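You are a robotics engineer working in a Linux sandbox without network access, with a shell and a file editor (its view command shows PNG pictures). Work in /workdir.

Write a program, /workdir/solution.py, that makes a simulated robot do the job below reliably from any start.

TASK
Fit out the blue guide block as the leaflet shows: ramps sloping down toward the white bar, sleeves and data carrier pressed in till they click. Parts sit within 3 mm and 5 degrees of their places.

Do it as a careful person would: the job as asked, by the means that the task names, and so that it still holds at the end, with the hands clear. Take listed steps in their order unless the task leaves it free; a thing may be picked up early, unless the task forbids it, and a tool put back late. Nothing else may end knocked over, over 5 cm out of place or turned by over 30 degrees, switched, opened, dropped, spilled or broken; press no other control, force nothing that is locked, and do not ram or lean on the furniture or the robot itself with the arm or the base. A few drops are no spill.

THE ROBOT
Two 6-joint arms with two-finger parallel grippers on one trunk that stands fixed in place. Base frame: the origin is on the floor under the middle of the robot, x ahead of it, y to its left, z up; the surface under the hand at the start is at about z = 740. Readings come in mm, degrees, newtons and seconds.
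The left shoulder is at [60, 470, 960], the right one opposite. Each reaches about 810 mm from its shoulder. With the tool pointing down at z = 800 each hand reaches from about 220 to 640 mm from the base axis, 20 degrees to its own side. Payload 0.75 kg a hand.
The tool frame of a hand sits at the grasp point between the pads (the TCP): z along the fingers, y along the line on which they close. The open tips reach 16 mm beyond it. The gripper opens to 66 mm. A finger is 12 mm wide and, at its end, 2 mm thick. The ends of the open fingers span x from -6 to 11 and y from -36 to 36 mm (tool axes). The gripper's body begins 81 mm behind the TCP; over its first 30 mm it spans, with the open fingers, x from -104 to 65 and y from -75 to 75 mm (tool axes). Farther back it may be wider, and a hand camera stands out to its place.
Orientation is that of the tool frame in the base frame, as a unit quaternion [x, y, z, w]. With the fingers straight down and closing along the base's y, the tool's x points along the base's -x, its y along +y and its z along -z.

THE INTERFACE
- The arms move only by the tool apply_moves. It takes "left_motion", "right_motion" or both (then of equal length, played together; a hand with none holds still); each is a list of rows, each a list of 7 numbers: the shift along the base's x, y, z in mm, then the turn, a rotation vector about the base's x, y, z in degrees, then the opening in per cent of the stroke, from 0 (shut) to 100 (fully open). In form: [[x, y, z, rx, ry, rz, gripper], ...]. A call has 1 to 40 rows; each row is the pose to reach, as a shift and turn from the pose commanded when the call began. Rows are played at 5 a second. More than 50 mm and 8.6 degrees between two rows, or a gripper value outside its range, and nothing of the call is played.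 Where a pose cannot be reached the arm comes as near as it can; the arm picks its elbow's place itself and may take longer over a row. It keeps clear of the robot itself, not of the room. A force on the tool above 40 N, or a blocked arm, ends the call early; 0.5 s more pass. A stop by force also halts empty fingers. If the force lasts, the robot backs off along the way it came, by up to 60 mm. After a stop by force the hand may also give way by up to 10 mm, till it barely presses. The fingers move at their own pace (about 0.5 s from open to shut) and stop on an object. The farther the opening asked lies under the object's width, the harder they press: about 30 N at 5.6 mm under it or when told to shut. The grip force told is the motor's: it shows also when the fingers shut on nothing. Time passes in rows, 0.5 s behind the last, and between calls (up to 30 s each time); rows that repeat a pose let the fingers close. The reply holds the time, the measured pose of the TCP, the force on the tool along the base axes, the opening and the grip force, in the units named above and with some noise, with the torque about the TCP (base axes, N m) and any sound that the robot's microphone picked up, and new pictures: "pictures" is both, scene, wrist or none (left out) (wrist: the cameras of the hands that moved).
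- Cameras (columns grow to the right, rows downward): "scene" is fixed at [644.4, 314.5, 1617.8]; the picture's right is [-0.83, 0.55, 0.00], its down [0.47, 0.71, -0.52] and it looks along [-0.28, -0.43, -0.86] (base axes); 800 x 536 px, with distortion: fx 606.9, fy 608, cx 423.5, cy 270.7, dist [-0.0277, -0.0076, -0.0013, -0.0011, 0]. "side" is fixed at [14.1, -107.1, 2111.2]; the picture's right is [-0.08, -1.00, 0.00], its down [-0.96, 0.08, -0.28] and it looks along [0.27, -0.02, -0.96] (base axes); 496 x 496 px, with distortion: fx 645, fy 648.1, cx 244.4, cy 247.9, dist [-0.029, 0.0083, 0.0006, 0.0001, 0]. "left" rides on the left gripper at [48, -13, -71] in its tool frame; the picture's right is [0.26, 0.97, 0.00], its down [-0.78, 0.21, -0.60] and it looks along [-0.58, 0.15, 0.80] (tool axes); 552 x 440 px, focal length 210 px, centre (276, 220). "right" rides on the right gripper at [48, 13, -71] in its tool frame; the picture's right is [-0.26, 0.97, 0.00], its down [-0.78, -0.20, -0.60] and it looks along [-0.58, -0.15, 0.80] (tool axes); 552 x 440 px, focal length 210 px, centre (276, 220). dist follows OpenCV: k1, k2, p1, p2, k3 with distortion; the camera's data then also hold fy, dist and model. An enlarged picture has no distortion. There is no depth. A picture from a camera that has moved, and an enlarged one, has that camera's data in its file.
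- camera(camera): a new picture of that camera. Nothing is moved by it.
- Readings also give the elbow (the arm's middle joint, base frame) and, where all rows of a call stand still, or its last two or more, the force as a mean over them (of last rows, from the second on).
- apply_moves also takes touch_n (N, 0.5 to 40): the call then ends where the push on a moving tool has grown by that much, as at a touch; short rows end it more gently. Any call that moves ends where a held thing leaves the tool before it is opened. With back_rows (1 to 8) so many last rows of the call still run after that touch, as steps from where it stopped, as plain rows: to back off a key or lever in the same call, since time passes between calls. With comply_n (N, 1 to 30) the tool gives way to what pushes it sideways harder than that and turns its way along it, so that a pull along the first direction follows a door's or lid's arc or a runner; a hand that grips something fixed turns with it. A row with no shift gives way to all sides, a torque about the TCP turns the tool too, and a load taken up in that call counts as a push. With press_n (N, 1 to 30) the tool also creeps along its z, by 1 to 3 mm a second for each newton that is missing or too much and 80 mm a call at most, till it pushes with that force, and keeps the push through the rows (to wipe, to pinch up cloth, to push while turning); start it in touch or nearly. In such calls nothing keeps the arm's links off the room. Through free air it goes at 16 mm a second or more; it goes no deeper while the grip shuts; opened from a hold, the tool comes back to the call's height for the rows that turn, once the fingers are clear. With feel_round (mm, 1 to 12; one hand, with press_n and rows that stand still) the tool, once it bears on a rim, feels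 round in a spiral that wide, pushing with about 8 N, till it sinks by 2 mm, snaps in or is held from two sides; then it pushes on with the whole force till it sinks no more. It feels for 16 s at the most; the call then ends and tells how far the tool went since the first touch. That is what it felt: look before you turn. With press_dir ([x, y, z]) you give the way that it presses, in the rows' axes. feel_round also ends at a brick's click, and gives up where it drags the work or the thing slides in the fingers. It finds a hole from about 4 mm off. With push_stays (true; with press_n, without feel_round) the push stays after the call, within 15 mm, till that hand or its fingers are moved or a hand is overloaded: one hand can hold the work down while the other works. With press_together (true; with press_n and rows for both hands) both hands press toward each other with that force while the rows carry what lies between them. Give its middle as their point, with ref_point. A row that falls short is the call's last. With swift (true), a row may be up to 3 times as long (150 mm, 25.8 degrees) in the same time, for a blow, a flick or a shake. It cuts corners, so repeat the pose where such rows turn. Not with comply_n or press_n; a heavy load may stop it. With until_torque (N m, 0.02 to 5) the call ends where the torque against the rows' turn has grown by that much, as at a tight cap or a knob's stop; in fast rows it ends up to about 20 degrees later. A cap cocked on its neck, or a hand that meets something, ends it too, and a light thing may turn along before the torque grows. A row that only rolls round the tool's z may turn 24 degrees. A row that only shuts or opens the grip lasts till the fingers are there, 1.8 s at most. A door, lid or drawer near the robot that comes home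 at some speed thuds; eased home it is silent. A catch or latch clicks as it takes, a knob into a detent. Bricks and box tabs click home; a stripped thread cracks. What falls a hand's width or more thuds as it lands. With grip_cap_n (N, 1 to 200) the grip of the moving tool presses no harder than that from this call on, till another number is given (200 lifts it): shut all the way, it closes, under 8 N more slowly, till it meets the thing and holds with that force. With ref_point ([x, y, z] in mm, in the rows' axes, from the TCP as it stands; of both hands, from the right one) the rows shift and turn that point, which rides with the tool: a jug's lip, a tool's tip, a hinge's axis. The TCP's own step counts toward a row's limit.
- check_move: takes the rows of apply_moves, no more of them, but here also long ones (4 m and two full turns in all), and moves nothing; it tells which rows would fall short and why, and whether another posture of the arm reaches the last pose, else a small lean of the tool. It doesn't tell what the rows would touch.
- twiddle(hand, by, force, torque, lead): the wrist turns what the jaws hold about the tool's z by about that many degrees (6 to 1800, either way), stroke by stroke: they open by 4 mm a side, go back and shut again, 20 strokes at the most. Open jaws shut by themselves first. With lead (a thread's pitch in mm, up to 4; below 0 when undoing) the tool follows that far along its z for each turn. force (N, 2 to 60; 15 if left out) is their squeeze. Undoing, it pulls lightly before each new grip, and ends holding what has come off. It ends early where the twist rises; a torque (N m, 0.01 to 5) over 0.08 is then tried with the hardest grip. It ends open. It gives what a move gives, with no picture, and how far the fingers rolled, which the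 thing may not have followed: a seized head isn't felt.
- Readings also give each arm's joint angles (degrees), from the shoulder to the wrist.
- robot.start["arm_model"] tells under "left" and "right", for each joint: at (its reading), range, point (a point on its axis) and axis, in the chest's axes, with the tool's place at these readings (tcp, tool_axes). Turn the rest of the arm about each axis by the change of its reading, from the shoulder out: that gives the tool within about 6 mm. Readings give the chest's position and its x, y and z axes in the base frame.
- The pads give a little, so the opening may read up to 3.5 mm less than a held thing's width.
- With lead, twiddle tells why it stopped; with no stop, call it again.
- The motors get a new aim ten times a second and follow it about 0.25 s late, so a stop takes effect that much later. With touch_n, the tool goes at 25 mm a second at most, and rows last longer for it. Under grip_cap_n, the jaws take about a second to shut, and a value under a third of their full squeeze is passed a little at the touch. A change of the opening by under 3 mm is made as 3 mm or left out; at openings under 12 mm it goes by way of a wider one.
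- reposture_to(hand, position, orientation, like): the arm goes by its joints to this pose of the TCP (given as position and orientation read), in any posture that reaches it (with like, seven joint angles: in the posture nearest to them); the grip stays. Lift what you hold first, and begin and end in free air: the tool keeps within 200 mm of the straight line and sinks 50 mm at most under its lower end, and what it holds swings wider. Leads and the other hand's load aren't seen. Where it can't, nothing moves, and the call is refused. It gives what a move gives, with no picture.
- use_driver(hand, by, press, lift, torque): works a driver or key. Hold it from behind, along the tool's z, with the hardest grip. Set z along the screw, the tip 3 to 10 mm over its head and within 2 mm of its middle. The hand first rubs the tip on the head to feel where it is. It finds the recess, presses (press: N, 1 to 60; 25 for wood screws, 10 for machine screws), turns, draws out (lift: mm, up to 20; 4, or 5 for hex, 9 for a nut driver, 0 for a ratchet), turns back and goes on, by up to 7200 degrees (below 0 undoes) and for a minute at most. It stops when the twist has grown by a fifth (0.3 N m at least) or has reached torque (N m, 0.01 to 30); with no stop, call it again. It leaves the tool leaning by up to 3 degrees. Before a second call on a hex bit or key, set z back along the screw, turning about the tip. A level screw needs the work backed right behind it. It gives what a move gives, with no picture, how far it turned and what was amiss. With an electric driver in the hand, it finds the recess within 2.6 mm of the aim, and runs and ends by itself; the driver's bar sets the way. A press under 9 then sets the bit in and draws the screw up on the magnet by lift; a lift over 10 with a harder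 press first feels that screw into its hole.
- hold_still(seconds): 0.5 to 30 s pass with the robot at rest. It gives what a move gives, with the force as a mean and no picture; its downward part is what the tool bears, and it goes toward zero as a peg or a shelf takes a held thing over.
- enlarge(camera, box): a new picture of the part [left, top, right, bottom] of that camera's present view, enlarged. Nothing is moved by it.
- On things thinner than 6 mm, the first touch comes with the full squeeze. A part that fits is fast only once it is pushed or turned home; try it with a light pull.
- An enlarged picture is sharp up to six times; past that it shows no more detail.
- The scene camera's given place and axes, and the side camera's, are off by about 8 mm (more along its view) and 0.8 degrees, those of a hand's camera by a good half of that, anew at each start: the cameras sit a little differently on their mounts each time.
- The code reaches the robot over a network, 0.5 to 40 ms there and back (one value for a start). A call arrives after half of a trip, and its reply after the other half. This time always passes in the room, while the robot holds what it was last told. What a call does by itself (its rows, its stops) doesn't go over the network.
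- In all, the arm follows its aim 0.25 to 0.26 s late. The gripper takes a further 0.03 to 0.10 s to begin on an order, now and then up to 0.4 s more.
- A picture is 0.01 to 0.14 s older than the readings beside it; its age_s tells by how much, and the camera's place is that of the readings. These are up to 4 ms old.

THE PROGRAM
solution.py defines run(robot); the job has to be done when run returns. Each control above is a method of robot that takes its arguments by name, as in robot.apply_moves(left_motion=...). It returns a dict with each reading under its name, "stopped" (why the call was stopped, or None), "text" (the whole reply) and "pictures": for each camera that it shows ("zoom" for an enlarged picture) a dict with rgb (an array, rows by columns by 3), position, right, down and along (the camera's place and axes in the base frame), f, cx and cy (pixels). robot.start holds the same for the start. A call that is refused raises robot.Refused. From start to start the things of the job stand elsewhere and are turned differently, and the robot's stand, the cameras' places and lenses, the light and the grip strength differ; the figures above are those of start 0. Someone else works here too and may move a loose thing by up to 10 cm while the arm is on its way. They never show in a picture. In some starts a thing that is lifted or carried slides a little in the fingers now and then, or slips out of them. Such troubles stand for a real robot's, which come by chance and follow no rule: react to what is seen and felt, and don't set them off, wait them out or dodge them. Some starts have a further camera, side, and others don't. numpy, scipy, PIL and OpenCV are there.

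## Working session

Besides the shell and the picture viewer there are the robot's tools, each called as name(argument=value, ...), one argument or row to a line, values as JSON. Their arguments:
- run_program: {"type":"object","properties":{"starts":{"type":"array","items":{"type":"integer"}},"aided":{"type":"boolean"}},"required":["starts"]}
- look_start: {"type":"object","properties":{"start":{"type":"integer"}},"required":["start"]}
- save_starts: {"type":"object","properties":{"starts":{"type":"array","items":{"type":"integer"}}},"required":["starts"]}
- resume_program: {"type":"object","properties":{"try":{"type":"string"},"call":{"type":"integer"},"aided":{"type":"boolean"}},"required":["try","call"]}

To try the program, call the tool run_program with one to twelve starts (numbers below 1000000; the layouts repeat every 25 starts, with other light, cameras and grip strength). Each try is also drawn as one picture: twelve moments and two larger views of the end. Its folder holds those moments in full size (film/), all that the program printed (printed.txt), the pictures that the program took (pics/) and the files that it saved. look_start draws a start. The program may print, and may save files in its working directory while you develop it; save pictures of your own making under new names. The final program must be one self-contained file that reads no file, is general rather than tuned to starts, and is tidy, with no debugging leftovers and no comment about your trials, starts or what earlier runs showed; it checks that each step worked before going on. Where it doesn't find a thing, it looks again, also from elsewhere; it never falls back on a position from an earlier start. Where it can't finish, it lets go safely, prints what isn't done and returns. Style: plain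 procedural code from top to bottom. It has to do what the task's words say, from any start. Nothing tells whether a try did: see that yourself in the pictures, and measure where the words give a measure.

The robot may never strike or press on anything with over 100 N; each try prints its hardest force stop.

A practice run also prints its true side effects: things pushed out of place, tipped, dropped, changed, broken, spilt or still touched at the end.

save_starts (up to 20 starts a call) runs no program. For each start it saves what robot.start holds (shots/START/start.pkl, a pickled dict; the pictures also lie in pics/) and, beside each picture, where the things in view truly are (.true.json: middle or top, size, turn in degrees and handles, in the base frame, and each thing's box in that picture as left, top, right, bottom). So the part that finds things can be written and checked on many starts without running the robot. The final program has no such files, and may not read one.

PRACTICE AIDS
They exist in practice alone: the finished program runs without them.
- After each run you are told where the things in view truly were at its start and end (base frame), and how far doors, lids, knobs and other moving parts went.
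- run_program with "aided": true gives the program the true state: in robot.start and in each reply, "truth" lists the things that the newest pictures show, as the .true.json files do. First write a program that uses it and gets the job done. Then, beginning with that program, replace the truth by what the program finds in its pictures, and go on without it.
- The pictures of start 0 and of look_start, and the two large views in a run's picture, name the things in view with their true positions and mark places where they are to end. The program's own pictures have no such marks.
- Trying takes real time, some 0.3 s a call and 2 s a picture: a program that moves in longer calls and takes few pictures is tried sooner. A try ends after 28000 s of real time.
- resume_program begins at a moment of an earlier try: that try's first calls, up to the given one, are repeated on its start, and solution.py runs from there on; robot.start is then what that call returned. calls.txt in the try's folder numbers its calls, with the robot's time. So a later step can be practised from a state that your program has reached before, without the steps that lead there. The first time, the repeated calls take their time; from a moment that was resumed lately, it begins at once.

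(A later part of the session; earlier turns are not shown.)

```bash
cd /workdir && cat > chk.py <<'E'
import numpy as np
# block (x,y,yaw); ramps; flats; sleeves; carrier   -- copied from the true end poses
R={
7000:((405,-115,-93),[(440,-39,-93),(377,-36,-93)],[(370,-192,-93),(434,-195,-93)],[(330,-272),(465,-278),(480,41),(344,47)],(405,-115)),
7101:((369,-116,-86),[(396,-36,-86),(332,-40,-86)],[(342,-196,-87),(406,-192,-86)],[(427,48),(447,-271),(312,-280),(291,40)],(369,-116)),
7202:((478,-102,-89),[(509,-24,-89),(445,-24,-89)],[(511,-180,-89),(447,-180,91)],[(548,-261),(408,58),(412,-262),(544,59)],(478,-102)),
7303:((424,-63,-92),[(394,16,-92),(458,14,-92)],[(390,-140,88),(454,-142,88)],[(487,-225),(496,95),(360,99),(351,-221)],(424,-63)),
7404:((376,-104,-82),[(396,-23,-82),(333,-32,-82)],[(355,-186,-82),(419,-177,-82)],[(332,-273),(285,44),(420,64),(466,-253)],(376,-104)),
7505:((435,-97,-72),[(441,-13,-72),(380,-33,-72)],[(428,-181,108),(489,-162,-72)],[(549,-228),(420,-270),(321,34),(450,76)],(435,-97)),
7606:((495,-99,-102),[(480,-16,-101),(542,-29,-101)],[(511,-182,-101),(449,-169,79)],[(594,44),(461,71),(397,-242),(530,-269)],(495,-99)),
7707:((441,-56,-91),[(410,23,-91),(473,22,-91)],[(408,-133,89),(472,-134,89)],[(374,105),(371,-215),(510,104),(507,-216)],(441,-56)),
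7808:((409,-100,-74),[(419,-17,-74),(357,-34,-74)],[(461,-167,106),(400,-184,106)],[(518,-236),(431,72),(300,35),(387,-273)],(409,-100)),
7909:((415,-79,-71),[(359,-16,-71),(420,5,-71)],[(470,-142,109),(410,-163,109)],[(427,94),(299,50),(531,-209),(402,-252)],(415,-79)),
8010:((410,-73,113),[(470,-132,113),(411,-157,113)],[(350,-14,113),(409,11,113)],[(285,48),(409,-247),(411,101),(535,-194)],(410,-73)),
8111:((388,-127,-86),[(351,-52,-86),(415,-47,-86)],[(427,-202,94),(363,-207,-86)],[(468,-281),(333,-292),(444,38),(309,27)],(388,-127)),
}
def check(R):
  for s,(b,r,f,sl,c) in R.items():
    a=np.radians(b[2]);M=np.array([[np.cos(a),np.sin(a)],[-np.sin(a),np.cos(a)]])
    L=lambda p:M@(np.array(p[:2],float)-b[:2])
    e=lambda ps,ts:[min(np.linalg.norm(L(p)-t) for p in ps) for t in ts]
    E=e(r,[(-78,32),(-78,-32)])+e(f,[(78,32),(78,-32)])+e(sl,[(x,y) for x in(-160,160) for y in(-68,68)])+e([c],[(0,0)])
    A=[abs((p[2]-b[2]+180)%360-180) for p in r]+[abs((p[2]-b[2]+90)%180-90) for p in f]
    print(s,'worst mm %.1f'%max(E),'worst deg',max(A))
if __name__=='__main__': check(R)
E
python chk.py; for r in 026_start7303 027_start8010 027_start8111; do echo $r; ls runs/$r/pics | wc -l; done; head -5 runs/027_start8111/calls.txt; grep -n -i "thud\|heard" runs/027_start8111/calls.txt | head
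```

```text
7000 worst mm 2.0 worst deg 0
7101 worst mm 1.5 worst deg 1
7202 worst mm 1.4 worst deg 0
7303 worst mm 1.6 worst deg 0
7404 worst mm 1.7 worst deg 0
7505 worst mm 0.9 worst deg 0
7606 worst mm 1.9 worst deg 1
7707 worst mm 2.2 worst deg 0
7808 worst mm 1.1 worst deg 0
7909 worst mm 0.9 worst deg 0
8010 worst mm 0.9 worst deg 0
8111 worst mm 1.8 worst deg 0
026_start7303
218
027_start8010
230
027_start8111
266
1 1.3 s reposture_to
2 2.0 s reposture_to
3 5.2 s apply_moves
4 6.5 s apply_moves
5 6.6 s camera
```

View /workdir/runs/027_start8111/film.png

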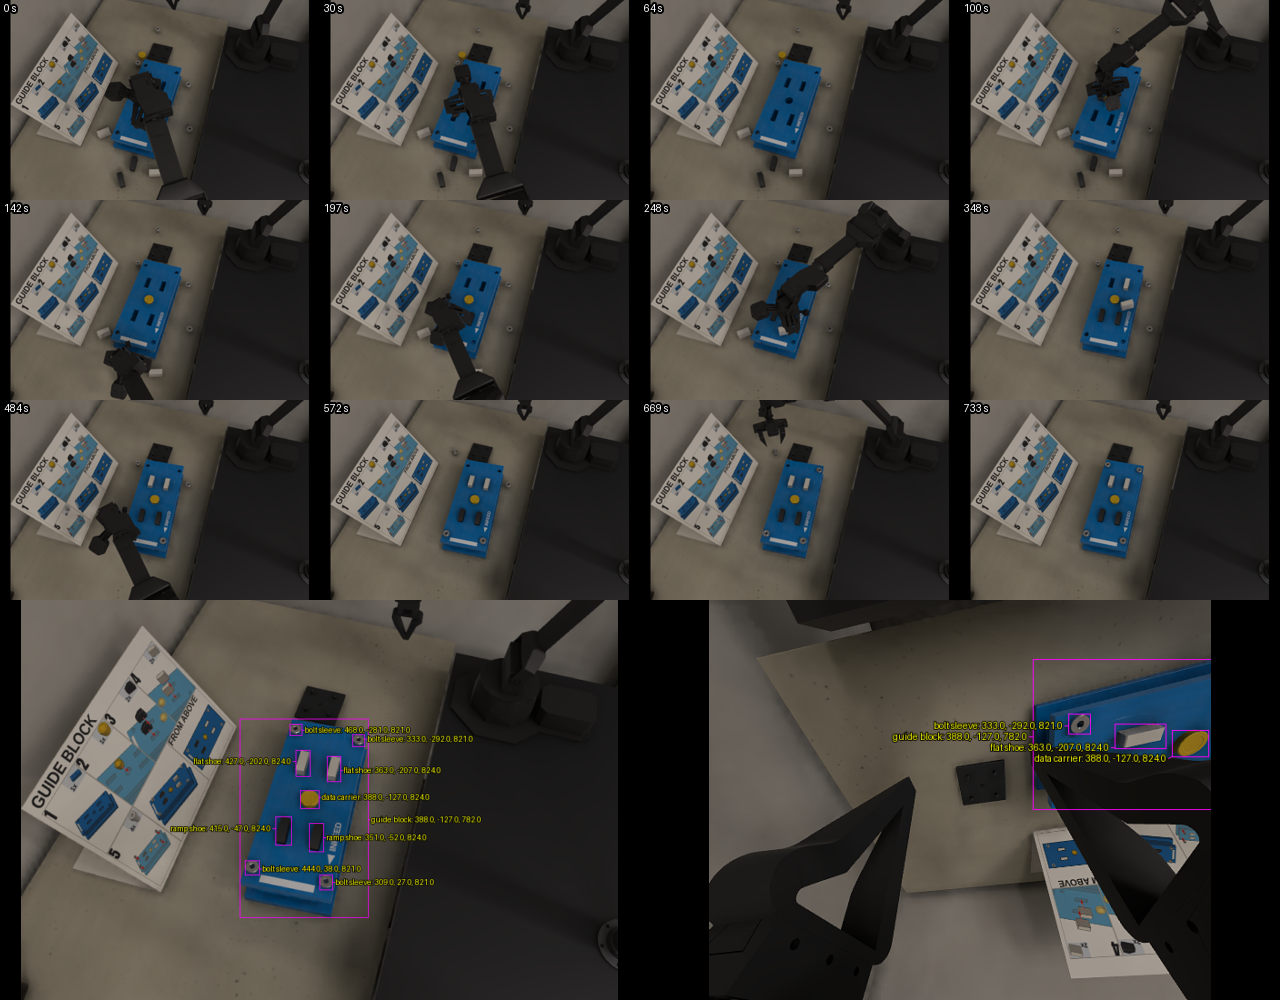

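```bash
cd /workdir && cat mont.py; for r in 026_start7303 027_start8010 027_start8111; do echo $r; ls runs/$r/pics | grep png | tr '\n' ' '; echo; done
```

```text
import sys, numpy as np
from PIL import Image, ImageDraw
def mont(files, out, cols=2, scale=1.0, gamma=1.0, labels=None):
    ims=[Image.open(f).convert('RGB') if isinstance(f,str) else Image.fromarray(f) for f in files]
    ims=[i.resize((int(i.width*scale),int(i.height*scale)),Image.LANCZOS) for i in ims]
    w=max(i.width for i in ims); h=max(i.height for i in ims)
    rows=(len(ims)+cols-1)//cols
    M=Image.new('RGB',(w*cols,h*rows))
    for k,i in enumerate(ims):
        if gamma!=1: i=Image.fromarray((255*(np.asarray(i)/255.)**gamma).astype(np.uint8))
        d=ImageDraw.Draw(i); d.text((3,3),labels[k] if labels else (files[k][-28:] if isinstance(files[k],str) else str(k)),fill=(255,255,0))
        M.paste(i,((k%cols)*w,(k//cols)*h))
    M.save(out)
if __name__=='__main__':
    mont(sys.argv[5:],sys.argv[1],int(sys.argv[2]),float(sys.argv[3]),float(sys.argv[4]))
026_start7303
000_left.png 000_right.png 000_scene.png 000_side.png 006_scene.png 008_left.png 011_left.png 015_left.png 017_left.png 021_left.png 024_left.png 028_right.png 030_right.png 034_right.png 036_right.png 040_right.png 043_right.png 045_scene.png 046_zoom.png 047_zoom.png 048_zoom.png 052_right.png 055_zoom.png 065_zoom.png 066_right.png 076_right.png 077_zoom.png 095_left.png 098_zoom.png 108_zoom.png 109_left.png 119_left.png 120_zoom.png 124_left.png 126_zoom.png 136_zoom.png 137_left.png 153_left.png 154_zoom.png 160_left.png 162_zoom.png 171_zoom.png 172_left.png 184_right.png 186_zoom.png 195_zoom.png 196_right.png 206_right.png 207_zoom.png 212_left.png 214_zoom.png 224_zoom.png 225_left.png 234_right.png 236_zoom.png 245_zoom.png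 246_right.png 258_right.png 259_zoom.png 263_right.png 265_zoom.png 276_zoom.png 277_right.png 287_right.png 288_zoom.png 304_right.png 306_zoom.png 315_zoom.png 316_right.png 324_left.png 326_zoom.png 337_zoom.png 338_left.png 351_left.png 352_zoom.png 371_right.png 373_zoom.png 376_right.png 377_zoom.png 378_zoom.png 379_zoom.png 381_zoom.png 382_zoom.png 383_zoom.png 384_zoom.png 387_zoom.png 391_right.png 393_zoom.png 402_zoom.png 403_right.png 412_right.png 413_zoom.png 437_right.png 442_right.png 444_zoom.png 454_zoom.png 455_right.png 464_right.png 465_zoom.png 479_scene.png 480_zoom.png 481_zoom.png 482_zoom.png 483_zoom.png 484_zoom.png 485_zoom.png 486_zoom.png 487_zoom.png 488_zoom.png 
027_start8010
000_left.png 000_right.png 000_scene.png 000_side.png 006_scene.png 008_left.png 011_left.png 015_left.png 017_left.png 021_left.png 024_left.png 028_right.png 030_right.png 034_right.png 037_right.png 041_right.png 043_right.png 046_scene.png 047_zoom.png 048_zoom.png 049_zoom.png 051_zoom.png 055_right.png 057_zoom.png 067_zoom.png 068_right.png 080_right.png 081_zoom.png 097_left.png 099_zoom.png 109_zoom.png 110_left.png 120_right.png 122_zoom.png 133_zoom.png 134_right.png 142_right.png 143_zoom.png 148_left.png 150_zoom.png 159_zoom.png 160_left.png 169_right.png 172_zoom.png 182_zoom.png 183_right.png 193_right.png 194_zoom.png 198_left.png 201_zoom.png 209_zoom.png 210_left.png 219_left.png 220_zoom.png 224_left.png 226_zoom.png 236_zoom.png 237_left.png 244_left.png 245_zoom.png 250_right.png 252_zoom.png 261_zoom.png 262_right.png 273_right.png 274_zoom.png 287_right.png 289_zoom.png 297_zoom.png 298_right.png 307_right.png 308_zoom.png 323_right.png 325_zoom.png 328_right.png 329_zoom.png 330_zoom.png 331_zoom.png 332_zoom.png 333_zoom.png 334_zoom.png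 335_zoom.png 336_zoom.png 337_zoom.png 338_zoom.png 340_zoom.png 344_zoom.png 348_right.png 350_zoom.png 359_zoom.png 360_right.png 367_zoom.png 368_right.png 379_zoom.png 380_right.png 382_zoom.png 383_right.png 395_right.png 396_zoom.png 413_right.png 415_zoom.png 423_zoom.png 424_right.png 432_right.png 433_zoom.png 445_scene.png 446_zoom.png 447_zoom.png 448_zoom.png 449_zoom.png 450_zoom.png 451_zoom.png 452_zoom.png 453_zoom.png 454_zoom.png 
027_start8111
000_left.png 000_right.png 000_scene.png 000_side.png 006_scene.png 008_left.png 011_left.png 015_left.png 017_left.png 021_left.png 024_left.png 028_right.png 030_right.png 034_right.png 036_right.png 040_right.png 043_right.png 045_scene.png 046_zoom.png 047_zoom.png 048_zoom.png 049_zoom.png 051_zoom.png 052_zoom.png 056_right.png 058_zoom.png 070_zoom.png 071_right.png 081_right.png 082_zoom.png 103_left.png 105_zoom.png 116_zoom.png 117_left.png 127_left.png 128_zoom.png 132_left.png 134_zoom.png 144_zoom.png 145_left.png 153_left.png 154_zoom.png 161_left.png 163_zoom.png 172_zoom.png 173_left.png 184_right.png 186_zoom.png 195_zoom.png 196_right.png 205_right.png 206_zoom.png 218_right.png 223_left.png 225_zoom.png 237_zoom.png 238_left.png 248_right.png 250_zoom.png 259_zoom.png 260_right.png 267_right.png 268_zoom.png 271_right.png 273_zoom.png 283_zoom.png 284_right.png 297_right.png 298_zoom.png 313_left.png 315_zoom.png 325_zoom.png 326_left.png 336_left.png 337_zoom.png 354_right.png 356_zoom.png 359_right.png 360_zoom.png 361_zoom.png 362_zoom.png 363_zoom.png 364_zoom.png 365_zoom.png 366_zoom.png 367_zoom.png 373_zoom.png 378_right.png 379_zoom.png 380_right.png 381_zoom.png 382_zoom.png 383_zoom.png 384_zoom.png 385_zoom.png 386_zoom.png 387_zoom.png 389_zoom.png 391_scene.png 392_zoom.png 393_zoom.png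 394_zoom.png 395_zoom.png 396_zoom.png 397_zoom.png 398_zoom.png 399_zoom.png 400_zoom.png 403_zoom.png 409_right.png 411_zoom.png 419_zoom.png 420_right.png 430_right.png 431_zoom.png 445_right.png 448_zoom.png 459_zoom.png 460_right.png 467_right.png 468_zoom.png 480_scene.png 481_zoom.png 482_zoom.png 483_zoom.png 484_zoom.png 485_zoom.png 486_zoom.png 487_zoom.png 488_zoom.png 489_zoom.png 492_right.png 493_zoom.png 
```

```bash
cd /workdir && ls runs/027_start8111/film; A=runs/026_start7303/pics; B=runs/027_start8010/pics; C=runs/027_start8111/pics; python mont.py my/sb.png 3 0.8 0.7 $A/371_right.png $A/373_zoom.png $A/376_right.png $B/323_right.png $B/325_zoom.png $B/328_right.png $C/354_right.png $C/356_zoom.png $C/359_right.png
```

```text
00_0s.png
01_30s.png
02_64s.png
03_100s.png
04_142s.png
05_197s.png
06_248s.png
07_348s.png
08_484s.png
09_572s.png
10_669s.png
11_733s.png
```

View /workdir/my/sb.png

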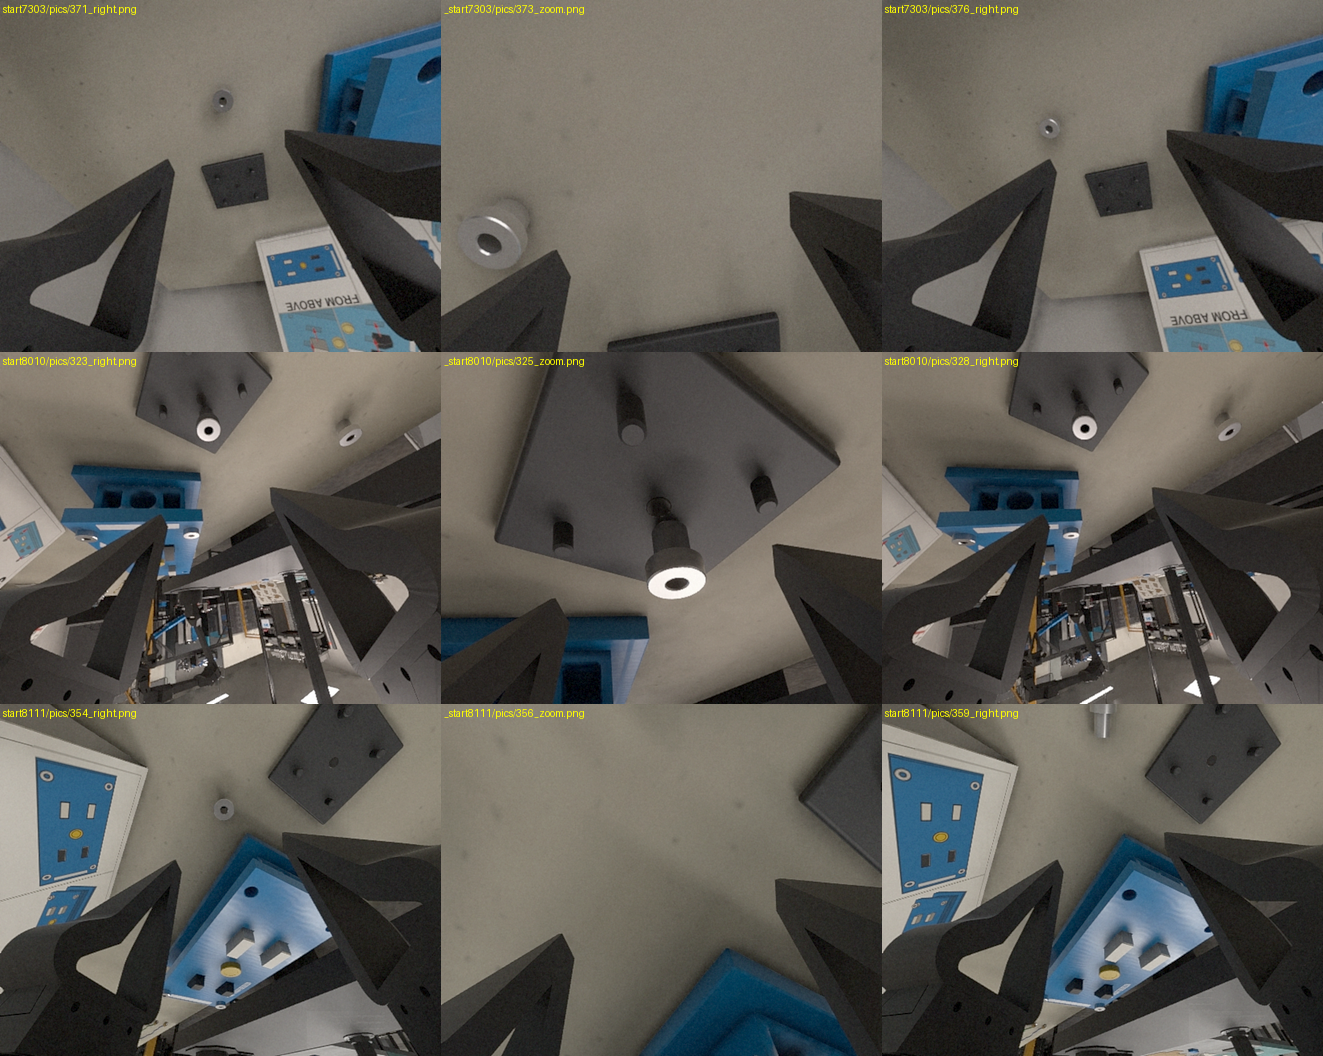

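run_program(
  starts=[8212,8313,8414,8515,8616,8717,8818],
)

```text
start 8212: the program ran to its end; ended at 772 s after 457 calls; force stops 0; side effects: none; picture: runs/028_start8212/film.png
truly, at the start (base frame, mm): guide block middle [386.0, -136.0, 782.0], turned -96.0 degrees; ramp shoe middle [410.0, 165.0, 759.0], turned -116.0 degrees; ramp shoe middle [459.0, 151.0, 759.0], turned -78.0 degrees; flat shoe middle [535.0, 19.0, 759.0], turned 20.0 degrees; flat shoe middle [561.0, 124.0, 759.0], turned -89.0 degrees; bolt sleeve middle [353.0, -431.0, 753.0], turned -114.0 degrees; bolt sleeve middle [524.0, -192.0, 753.0], turned -54.0 degrees; bolt sleeve middle [599.0, -305.0, 753.0], turned -167.0 degrees; bolt sleeve middle [293.0, -441.0, 753.0], turned 72.0 degrees; data carrier middle [606.0, -479.0, 751.0], turned 10.0 degrees
truly, at the end (base frame, mm): guide block middle [347.0, -135.0, 782.0], turned -99.0 degrees; ramp shoe middle [391.0, -63.0, 824.0], turned -99.0 degrees; ramp shoe middle [328.0, -53.0, 824.0], turned -99.0 degrees; flat shoe middle [368.0, -217.0, 824.0], turned 81.0 degrees; flat shoe middle [305.0, -207.0, 824.0], turned -99.0 degrees; bolt sleeve middle [257.0, -283.0, 821.0], turned -73.0 degrees; bolt sleeve middle [304.0, 33.0, 821.0], turned -54.0 degrees; bolt sleeve middle [438.0, 13.0, 821.0], turned -162.0 degrees; bolt sleeve middle [391.0, -303.0, 821.0], turned 92.0 degrees; data carrier middle [347.0, -135.0, 824.0], turned 58.0 degrees
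Setback: the left arm did not get there: stopped in row 4 (left hand): the held thing left the tool; the commanded pose is now the measured one
Setback: no hand gets at the flat
The guide block is fitted out.

start 8313: the program ran to its end; ended at 652 s after 384 calls; force stops 0; side effects: none; picture: runs/028_start8313/film.png
truly, at the start (base frame, mm): guide block middle [386.0, -93.0, 782.0], turned 93.0 degrees; ramp shoe middle [704.0, 194.0, 759.0], turned -29.0 degrees; ramp shoe middle [616.0, 176.0, 759.0], turned -67.0 degrees; flat shoe middle [576.0, 103.0, 759.0], turned 15.0 degrees; flat shoe middle [524.0, 291.0, 759.0], turned 160.0 degrees; bolt sleeve middle [546.0, -490.0, 753.0], turned -174.0 degrees; bolt sleeve middle [434.0, -454.0, 753.0], turned 44.0 degrees; bolt sleeve middle [537.0, -115.0, 753.0], turned 61.0 degrees; bolt sleeve middle [438.0, -338.0, 753.0], turned -123.0 degrees; data carrier middle [604.0, -265.0, 751.0], turned -150.0 degrees
truly, at the end (base frame, mm): guide block middle [386.0, -93.0, 782.0], turned 93.0 degrees; ramp shoe middle [358.0, -173.0, 824.0], turned 93.0 degrees; ramp shoe middle [422.0, -169.0, 824.0], turned 94.0 degrees; flat shoe middle [349.0, -17.0, 824.0], turned -87.0 degrees; flat shoe middle [413.0, -14.0, 824.0], turned -87.0 degrees; bolt sleeve middle [462.0, -249.0, 821.0], turned -140.0 degrees; bolt sleeve middle [444.0, 70.0, 821.0], turned 133.0 degrees; bolt sleeve middle [309.0, 63.0, 821.0], turned 96.0 degrees; bolt sleeve middle [327.0, -257.0, 821.0], turned -103.0 degrees; data carrier middle [386.0, -93.0, 824.0], turned -123.0 degrees; blue hose plug middle [285.0, 655.0, 747.0], turned 90.0 degrees; green hose plug middle [330.0, 655.0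, 747.0], turned 90.0 degrees; red hose plug middle [375.0, 655.0, 747.0], turned 90.0 degrees; yellow hose plug middle [420.0, 655.0, 747.0], turned 90.0 degrees
The guide block is fitted out.

start 8414: the program ran to its end; ended at 680 s after 408 calls; force stops 0; side effects: none; picture: runs/028_start8414/film.png
truly, at the start (base frame, mm): guide block middle [418.0, -94.0, 782.0], turned -86.0 degrees; ramp shoe middle [413.0, 263.0, 759.0], turned 66.0 degrees; ramp shoe middle [501.0, 249.0, 759.0], turned -84.0 degrees; flat shoe middle [606.0, 201.0, 759.0], turned 84.0 degrees; flat shoe middle [544.0, 307.0, 759.0], turned -6.0 degrees; bolt sleeve middle [530.0, -467.0, 753.0], turned -168.0 degrees; bolt sleeve middle [322.0, -375.0, 753.0], turned -36.0 degrees; bolt sleeve middle [389.0, -362.0, 753.0], turned -164.0 degrees; bolt sleeve middle [609.0, -416.0, 753.0], turned -109.0 degrees; data carrier middle [606.0, -23.0, 751.0], turned 123.0 degrees
truly, at the end (base frame, mm): guide block middle [387.0, -101.0, 782.0], turned -88.0 degrees; ramp shoe middle [353.0, -23.0, 824.0], turned -88.0 degrees; ramp shoe middle [417.0, -22.0, 824.0], turned -88.0 degrees; flat shoe middle [422.0, -178.0, 824.0], turned 92.0 degrees; flat shoe middle [357.0, -179.0, 824.0], turned -88.0 degrees; bolt sleeve middle [451.0, 61.0, 821.0], turned -133.0 degrees; bolt sleeve middle [460.0, -259.0, 821.0], turned -12.0 degrees; bolt sleeve middle [324.0, -262.0, 821.0], turned -143.0 degrees; bolt sleeve middle [315.0, 57.0, 821.0], turned -40.0 degrees; data carrier middle [387.0, -101.0, 824.0], turned -155.0 degrees; blue hose plug middle [285.0, 655.0, 747.0], turned 90.0 degrees; green hose plug middle [330.0, 655.0, 747.0], turned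 90.0 degrees; red hose plug middle [375.0, 655.0, 747.0], turned 90.0 degrees; yellow hose plug middle [420.0, 655.0, 747.0], turned 90.0 degrees
The guide block is fitted out.

start 8515: the program ran to its end; ended at 671 s after 398 calls; force stops 0; side effects: none; picture: runs/028_start8515/film.png
truly, at the start (base frame, mm): guide block middle [382.0, -133.0, 782.0], turned 84.0 degrees; ramp shoe middle [525.0, 75.0, 759.0], turned 128.0 degrees; ramp shoe middle [429.0, 122.0, 759.0], turned -61.0 degrees; flat shoe middle [573.0, 196.0, 759.0], turned 166.0 degrees; flat shoe middle [332.0, 266.0, 759.0], turned 132.0 degrees; bolt sleeve middle [414.0, -514.0, 753.0], turned 81.0 degrees; bolt sleeve middle [562.0, -109.0, 753.0], turned -29.0 degrees; bolt sleeve middle [240.0, -344.0, 753.0], turned -174.0 degrees; bolt sleeve middle [579.0, -420.0, 753.0], turned -66.0 degrees; data carrier middle [352.0, -393.0, 751.0], turned -131.0 degrees; leaflet middle [701.0, -94.0, 873.0], turned -88.0 degrees
truly, at the end (base frame, mm): guide block middle [381.0, -132.0, 782.0], turned 84.0 degrees; ramp shoe middle [341.0, -206.0, 824.0], turned 84.0 degrees; ramp shoe middle [405.0, -212.0, 824.0], turned 84.0 degrees; flat shoe middle [357.0, -51.0, 824.0], turned 84.0 degrees; flat shoe middle [421.0, -57.0, 824.0], turned -96.0 degrees; bolt sleeve middle [432.0, -298.0, 821.0], turned 112.0 degrees; bolt sleeve middle [465.0, 21.0, 821.0], turned -24.0 degrees; bolt sleeve middle [330.0, 35.0, 821.0], turned 109.0 degrees; bolt sleeve middle [297.0, -284.0, 821.0], turned -34.0 degrees; data carrier middle [381.0, -132.0, 824.0], turned -107.0 degrees
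The guide block is fitted out.

start 8616: the program ran to its end; ended at 824 s after 469 calls; force stops 0; side effects: none; picture: runs/028_start8616/film.png
truly, at the start (base frame, mm): guide block middle [432.0, -50.0, 782.0], turned -100.0 degrees; ramp shoe middle [491.0, 308.0, 759.0], turned -115.0 degrees; ramp shoe middle [540.0, 198.0, 759.0], turned -119.0 degrees; flat shoe middle [300.0, 296.0, 759.0], turned -133.0 degrees; flat shoe middle [380.0, 258.0, 759.0], turned -171.0 degrees; bolt sleeve middle [592.0, -92.0, 753.0], turned 36.0 degrees; bolt sleeve middle [531.0, -301.0, 753.0], turned 136.0 degrees; bolt sleeve middle [430.0, -477.0, 753.0], turned -31.0 degrees; bolt sleeve middle [648.0, -418.0, 753.0], turned -162.0 degrees; data carrier middle [474.0, -543.0, 751.0], turned 124.0 degrees
truly, at the end (base frame, mm): guide block middle [432.0, -49.0, 782.0], turned -100.0 degrees; ramp shoe middle [414.0, 33.0, 824.0], turned -100.0 degrees; ramp shoe middle [477.0, 22.0, 824.0], turned -100.0 degrees; flat shoe middle [450.0, -131.0, 824.0], turned -100.0 degrees; flat shoe middle [387.0, -121.0, 824.0], turned 80.0 degrees; bolt sleeve middle [337.0, -195.0, 821.0], turned 68.0 degrees; bolt sleeve middle [527.0, 96.0, 821.0], turned 165.0 degrees; bolt sleeve middle [393.0, 120.0, 821.0], turned -21.0 degrees; bolt sleeve middle [471.0, -219.0, 821.0], turned 95.0 degrees; data carrier middle [432.0, -49.0, 824.0], turned -179.0 degrees; blue hose plug middle [285.0, 655.0, 747.0], turned 90.0 degrees; green hose plug middle [330.0, 655.0, 747.0], turned 90.0 degrees; red hose plug middle [375.0, 655.0, 747.0], turned 90.0 degrees; yellow hose plug middle [420.0, 655.0, 747.0], turned 90.0 degrees
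Setback: the right arm did not get there: stopped in row 6 (right hand): the held thing left the tool; the commanded pose is now the measured one
The guide block is fitted out.

start 8717: the program ran to its end; ended at 892 s after 618 calls; force stops 0; side effects: none; picture: runs/028_start8717/film.png
truly, at the start (base frame, mm): guide block middle [466.0, -42.0, 782.0], turned -87.0 degrees; ramp shoe middle [479.0, 263.0, 759.0], turned -124.0 degrees; ramp shoe middle [533.0, 222.0, 759.0], turned -91.0 degrees; flat shoe middle [551.0, 282.0, 759.0], turned -151.0 degrees; flat shoe middle [595.0, 200.0, 759.0], turned 49.0 degrees; bolt sleeve middle [639.0, -227.0, 753.0], turned -63.0 degrees; bolt sleeve middle [485.0, -306.0, 750.0], turned 9.0 degrees; bolt sleeve middle [311.0, -196.0, 753.0], turned 106.0 degrees; bolt sleeve middle [677.0, -416.0, 753.0], turned -38.0 degrees; data carrier middle [309.0, -341.0, 751.0], turned -173.0 degrees
truly, at the end (base frame, mm): guide block middle [466.0, -42.0, 782.0], turned -87.0 degrees; ramp shoe middle [430.0, 34.0, 824.0], turned -87.0 degrees; ramp shoe middle [494.0, 38.0, 824.0], turned -87.0 degrees; flat shoe middle [439.0, -122.0, 824.0], turned 93.0 degrees; flat shoe middle [503.0, -118.0, 824.0], turned 93.0 degrees; bolt sleeve middle [408.0, -206.0, 821.0], turned 51.0 degrees; bolt sleeve middle [544.0, -198.0, 821.0], turned 68.0 degrees; bolt sleeve middle [525.0, 122.0, 821.0], turned 158.0 degrees; bolt sleeve middle [389.0, 114.0, 821.0], turned 1.0 degrees; data carrier middle [466.0, -42.0, 824.0], turned 160.0 degrees
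The guide block is fitted out.

start 8818: the program ran to its end; ended at 666 s after 398 calls; force stops 0; side effects: none; picture: runs/028_start8818/film.png
truly, at the start (base frame, mm): guide block middle [386.0, -245.0, 782.0], turned -98.0 degrees; ramp shoe middle [379.0, 212.0, 759.0], turned -129.0 degrees; ramp shoe middle [388.0, 27.0, 759.0], turned -70.0 degrees; flat shoe middle [359.0, 93.0, 759.0], turned 99.0 degrees; flat shoe middle [508.0, 202.0, 759.0], turned -107.0 degrees; bolt sleeve middle [346.0, -522.0, 753.0], turned -180.0 degrees; bolt sleeve middle [566.0, -161.0, 753.0], turned 142.0 degrees; bolt sleeve middle [570.0, -229.0, 753.0], turned -116.0 degrees; bolt sleeve middle [555.0, -422.0, 753.0], turned 95.0 degrees; data carrier middle [650.0, -626.0, 751.0], turned 111.0 degrees; leaflet middle [714.0, -291.0, 873.0], turned -91.0 degrees
truly, at the end (base frame, mm): guide block middle [386.0, -245.0, 782.0], turned -98.0 degrees; ramp shoe middle [428.0, -172.0, 824.0], turned -98.0 degrees; ramp shoe middle [365.0, -163.0, 824.0], turned -98.0 degrees; flat shoe middle [343.0, -318.0, 824.0], turned 82.0 degrees; flat shoe middle [407.0, -327.0, 824.0], turned -98.0 degrees; bolt sleeve middle [341.0, -77.0, 821.0], turned -116.0 degrees; bolt sleeve middle [431.0, -413.0, 821.0], turned 124.0 degrees; bolt sleeve middle [296.0, -394.0, 821.0], turned 94.0 degrees; bolt sleeve middle [476.0, -96.0, 821.0], turned 128.0 degrees; data carrier middle [386.0, -245.0, 824.0], turned 173.0 degrees; green hose plug middle [280.0, 505.0, 747.0], turned 90.0 degrees; blue hose plug middle [235.0, 505.0, 747.0], turned 90.0 degrees
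Setback: the block was not made out where it had been
Setback: the block was not made out where it had been
The guide block is fitted out.
```

```bash
cd /workdir; for r in 028_start8212 028_start8616 028_start8818; do echo $r; grep -n "hold_still\|reposture" runs/$r/calls.txt; ls runs/$r/pics | grep png | sed 's/.png//' | tr '\n' ' '; echo; done
```

```text
028_start8212
1:1 0.8 s reposture_to
2:2 1.5 s reposture_to
208:208 346.1 s hold_still
210:210 347.9 s reposture_to
000_left 000_right 000_scene 000_side 006_scene 008_left 011_left 015_left 017_left 021_left 024_left 028_right 030_right 034_right 037_right 041_right 043_right 046_scene 047_zoom 048_zoom 049_zoom 050_zoom 052_zoom 054_zoom 055_zoom 056_zoom 057_zoom 058_side 060_zoom 061_zoom 062_zoom 063_zoom 068_right 071_zoom 083_zoom 084_right 093_right 094_zoom 111_left 113_zoom 123_zoom 124_left 137_left 138_zoom 141_left 144_zoom 153_zoom 154_left 164_left 165_zoom 170_left 172_zoom 182_zoom 183_left 193_right 196_zoom 206_zoom 207_right 214_right 215_zoom 229_right 234_left 237_zoom 250_left 251_zoom 252_zoom 253_zoom 254_zoom 255_zoom 256_zoom 257_zoom 262_right 263_zoom 264_right 265_zoom 266_zoom 267_zoom 268_zoom 269_zoom 270_zoom 272_zoom 273_zoom 274_zoom 275_zoom 279_zoom 282_left 283_zoom 284_zoom 285_zoom 286_zoom 287_zoom 288_zoom 289_zoom 291_zoom 298_right 300_zoom 311_zoom 312_right 322_right 324_zoom 333_zoom 334_right 345_right 346_zoom 350_right 353_zoom 363_zoom 364_right 373_right 374_zoom 386_right 388_zoom 399_zoom 400_right 412_right 413_zoom 427_right 430_zoom 438_zoom 439_right 447_right 448_zoom 462_right 464_zoom 472_zoom 473_right 482_right 483_zoom 495_scene 496_zoom 497_zoom 498_zoom 499_zoom 500_zoom 501_zoom 502_zoom 503_zoom 504_zoom 507_left 508_zoom 
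028_start8616
1:1 0.8 s reposture_to
2:2 1.6 s reposture_to
365:365 643.2 s hold_still
367:367 645.2 s reposture_to
000_left 000_right 000_scene 000_side 006_scene 008_left 011_left 015_left 017_left 021_left 024_left 028_right 030_right 034_right 037_right 041_right 043_right 046_scene 047_zoom 048_zoom 049_zoom 050_zoom 051_zoom 053_zoom 054_zoom 055_zoom 056_zoom 057_zoom 058_zoom 059_zoom 060_side 061_zoom 062_zoom 063_zoom 064_zoom 068_right 070_zoom 081_zoom 082_right 093_right 094_zoom 113_left 115_zoom 126_zoom 127_left 142_left 143_zoom 146_left 149_zoom 159_zoom 160_left 170_left 171_zoom 177_left 179_zoom 188_zoom 189_left 201_right 203_zoom 212_zoom 213_right 225_right 226_zoom 231_left 233_zoom 244_zoom 245_left 256_right 258_zoom 269_zoom 270_right 282_right 283_zoom 286_right 289_zoom 299_zoom 300_right 313_right 314_zoom 332_right 334_zoom 343_zoom 344_right 355_left 357_zoom 367_zoom 368_left 383_left 384_zoom 403_right 405_zoom 418_right 419_zoom 420_zoom 421_zoom 422_zoom 423_zoom 424_zoom 425_zoom 426_zoom 430_zoom 435_right 437_zoom 446_zoom 447_right 459_right 460_zoom 472_right 474_zoom 486_zoom 487_right 502_right 503_zoom 513_scene 514_zoom 515_zoom 516_zoom 517_zoom 518_zoom 519_zoom 520_zoom 521_zoom 522_zoom 
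028_start8818
1:1 0.8 s reposture_to
2:2 1.5 s reposture_to
323:323 555.0 s hold_still
000_left 000_right 000_scene 000_side 006_scene 010_left 012_left 016_left 018_left 022_left 025_left 030_right 032_right 036_right 038_right 042_right 045_right 047_scene 048_zoom 049_zoom 050_zoom 051_zoom 053_zoom 058_right 060_zoom 074_zoom 075_right 087_right 088_zoom 106_right 109_zoom 118_zoom 119_right 134_right 135_zoom 141_left 143_left 146_left 149_zoom 158_zoom 159_left 172_right 174_zoom 185_zoom 186_right 198_right 199_zoom 203_right 206_zoom 216_zoom 217_right 226_right 227_zoom 232_left 234_zoom 244_zoom 245_left 255_right 257_zoom 266_zoom 267_right 275_right 276_zoom 279_right 282_zoom 290_zoom 291_right 301_right 302_zoom 316_right 318_zoom 326_zoom 327_right 336_right 337_zoom 353_right 355_zoom 363_zoom 364_right 368_right 372_zoom 373_right 384_right 385_zoom 401_right 403_zoom 413_zoom 414_right 423_right 424_zoom 438_scene 439_zoom 440_zoom 441_zoom 442_zoom 443_zoom 444_zoom 445_zoom 446_zoom 447_zoom 
```

View /workdir/runs/028_start8212/film.png

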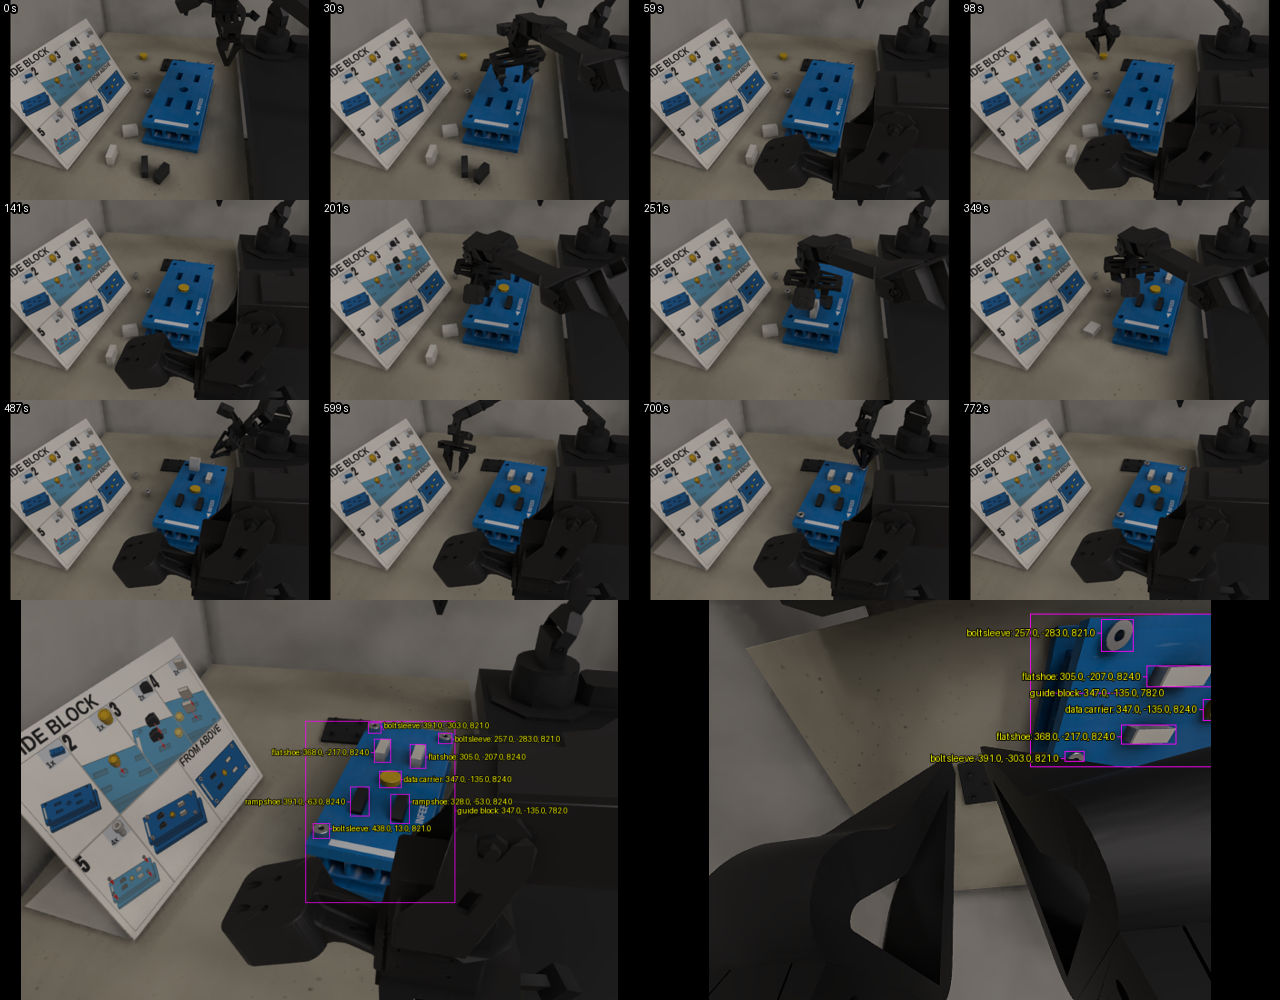

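```bash
cd /workdir && A=runs/028_start8212/pics; B=runs/028_start8616/pics; C=runs/028_start8818/pics; python mont.py my/sb2.png 3 0.8 0.7 $A/237_zoom.png $A/250_left.png $B/405_zoom.png $B/418_right.png $C/141_left.png $C/143_left.png $C/363_zoom.png $C/364_right.png $C/368_right.png
```

```text
(no output)
```

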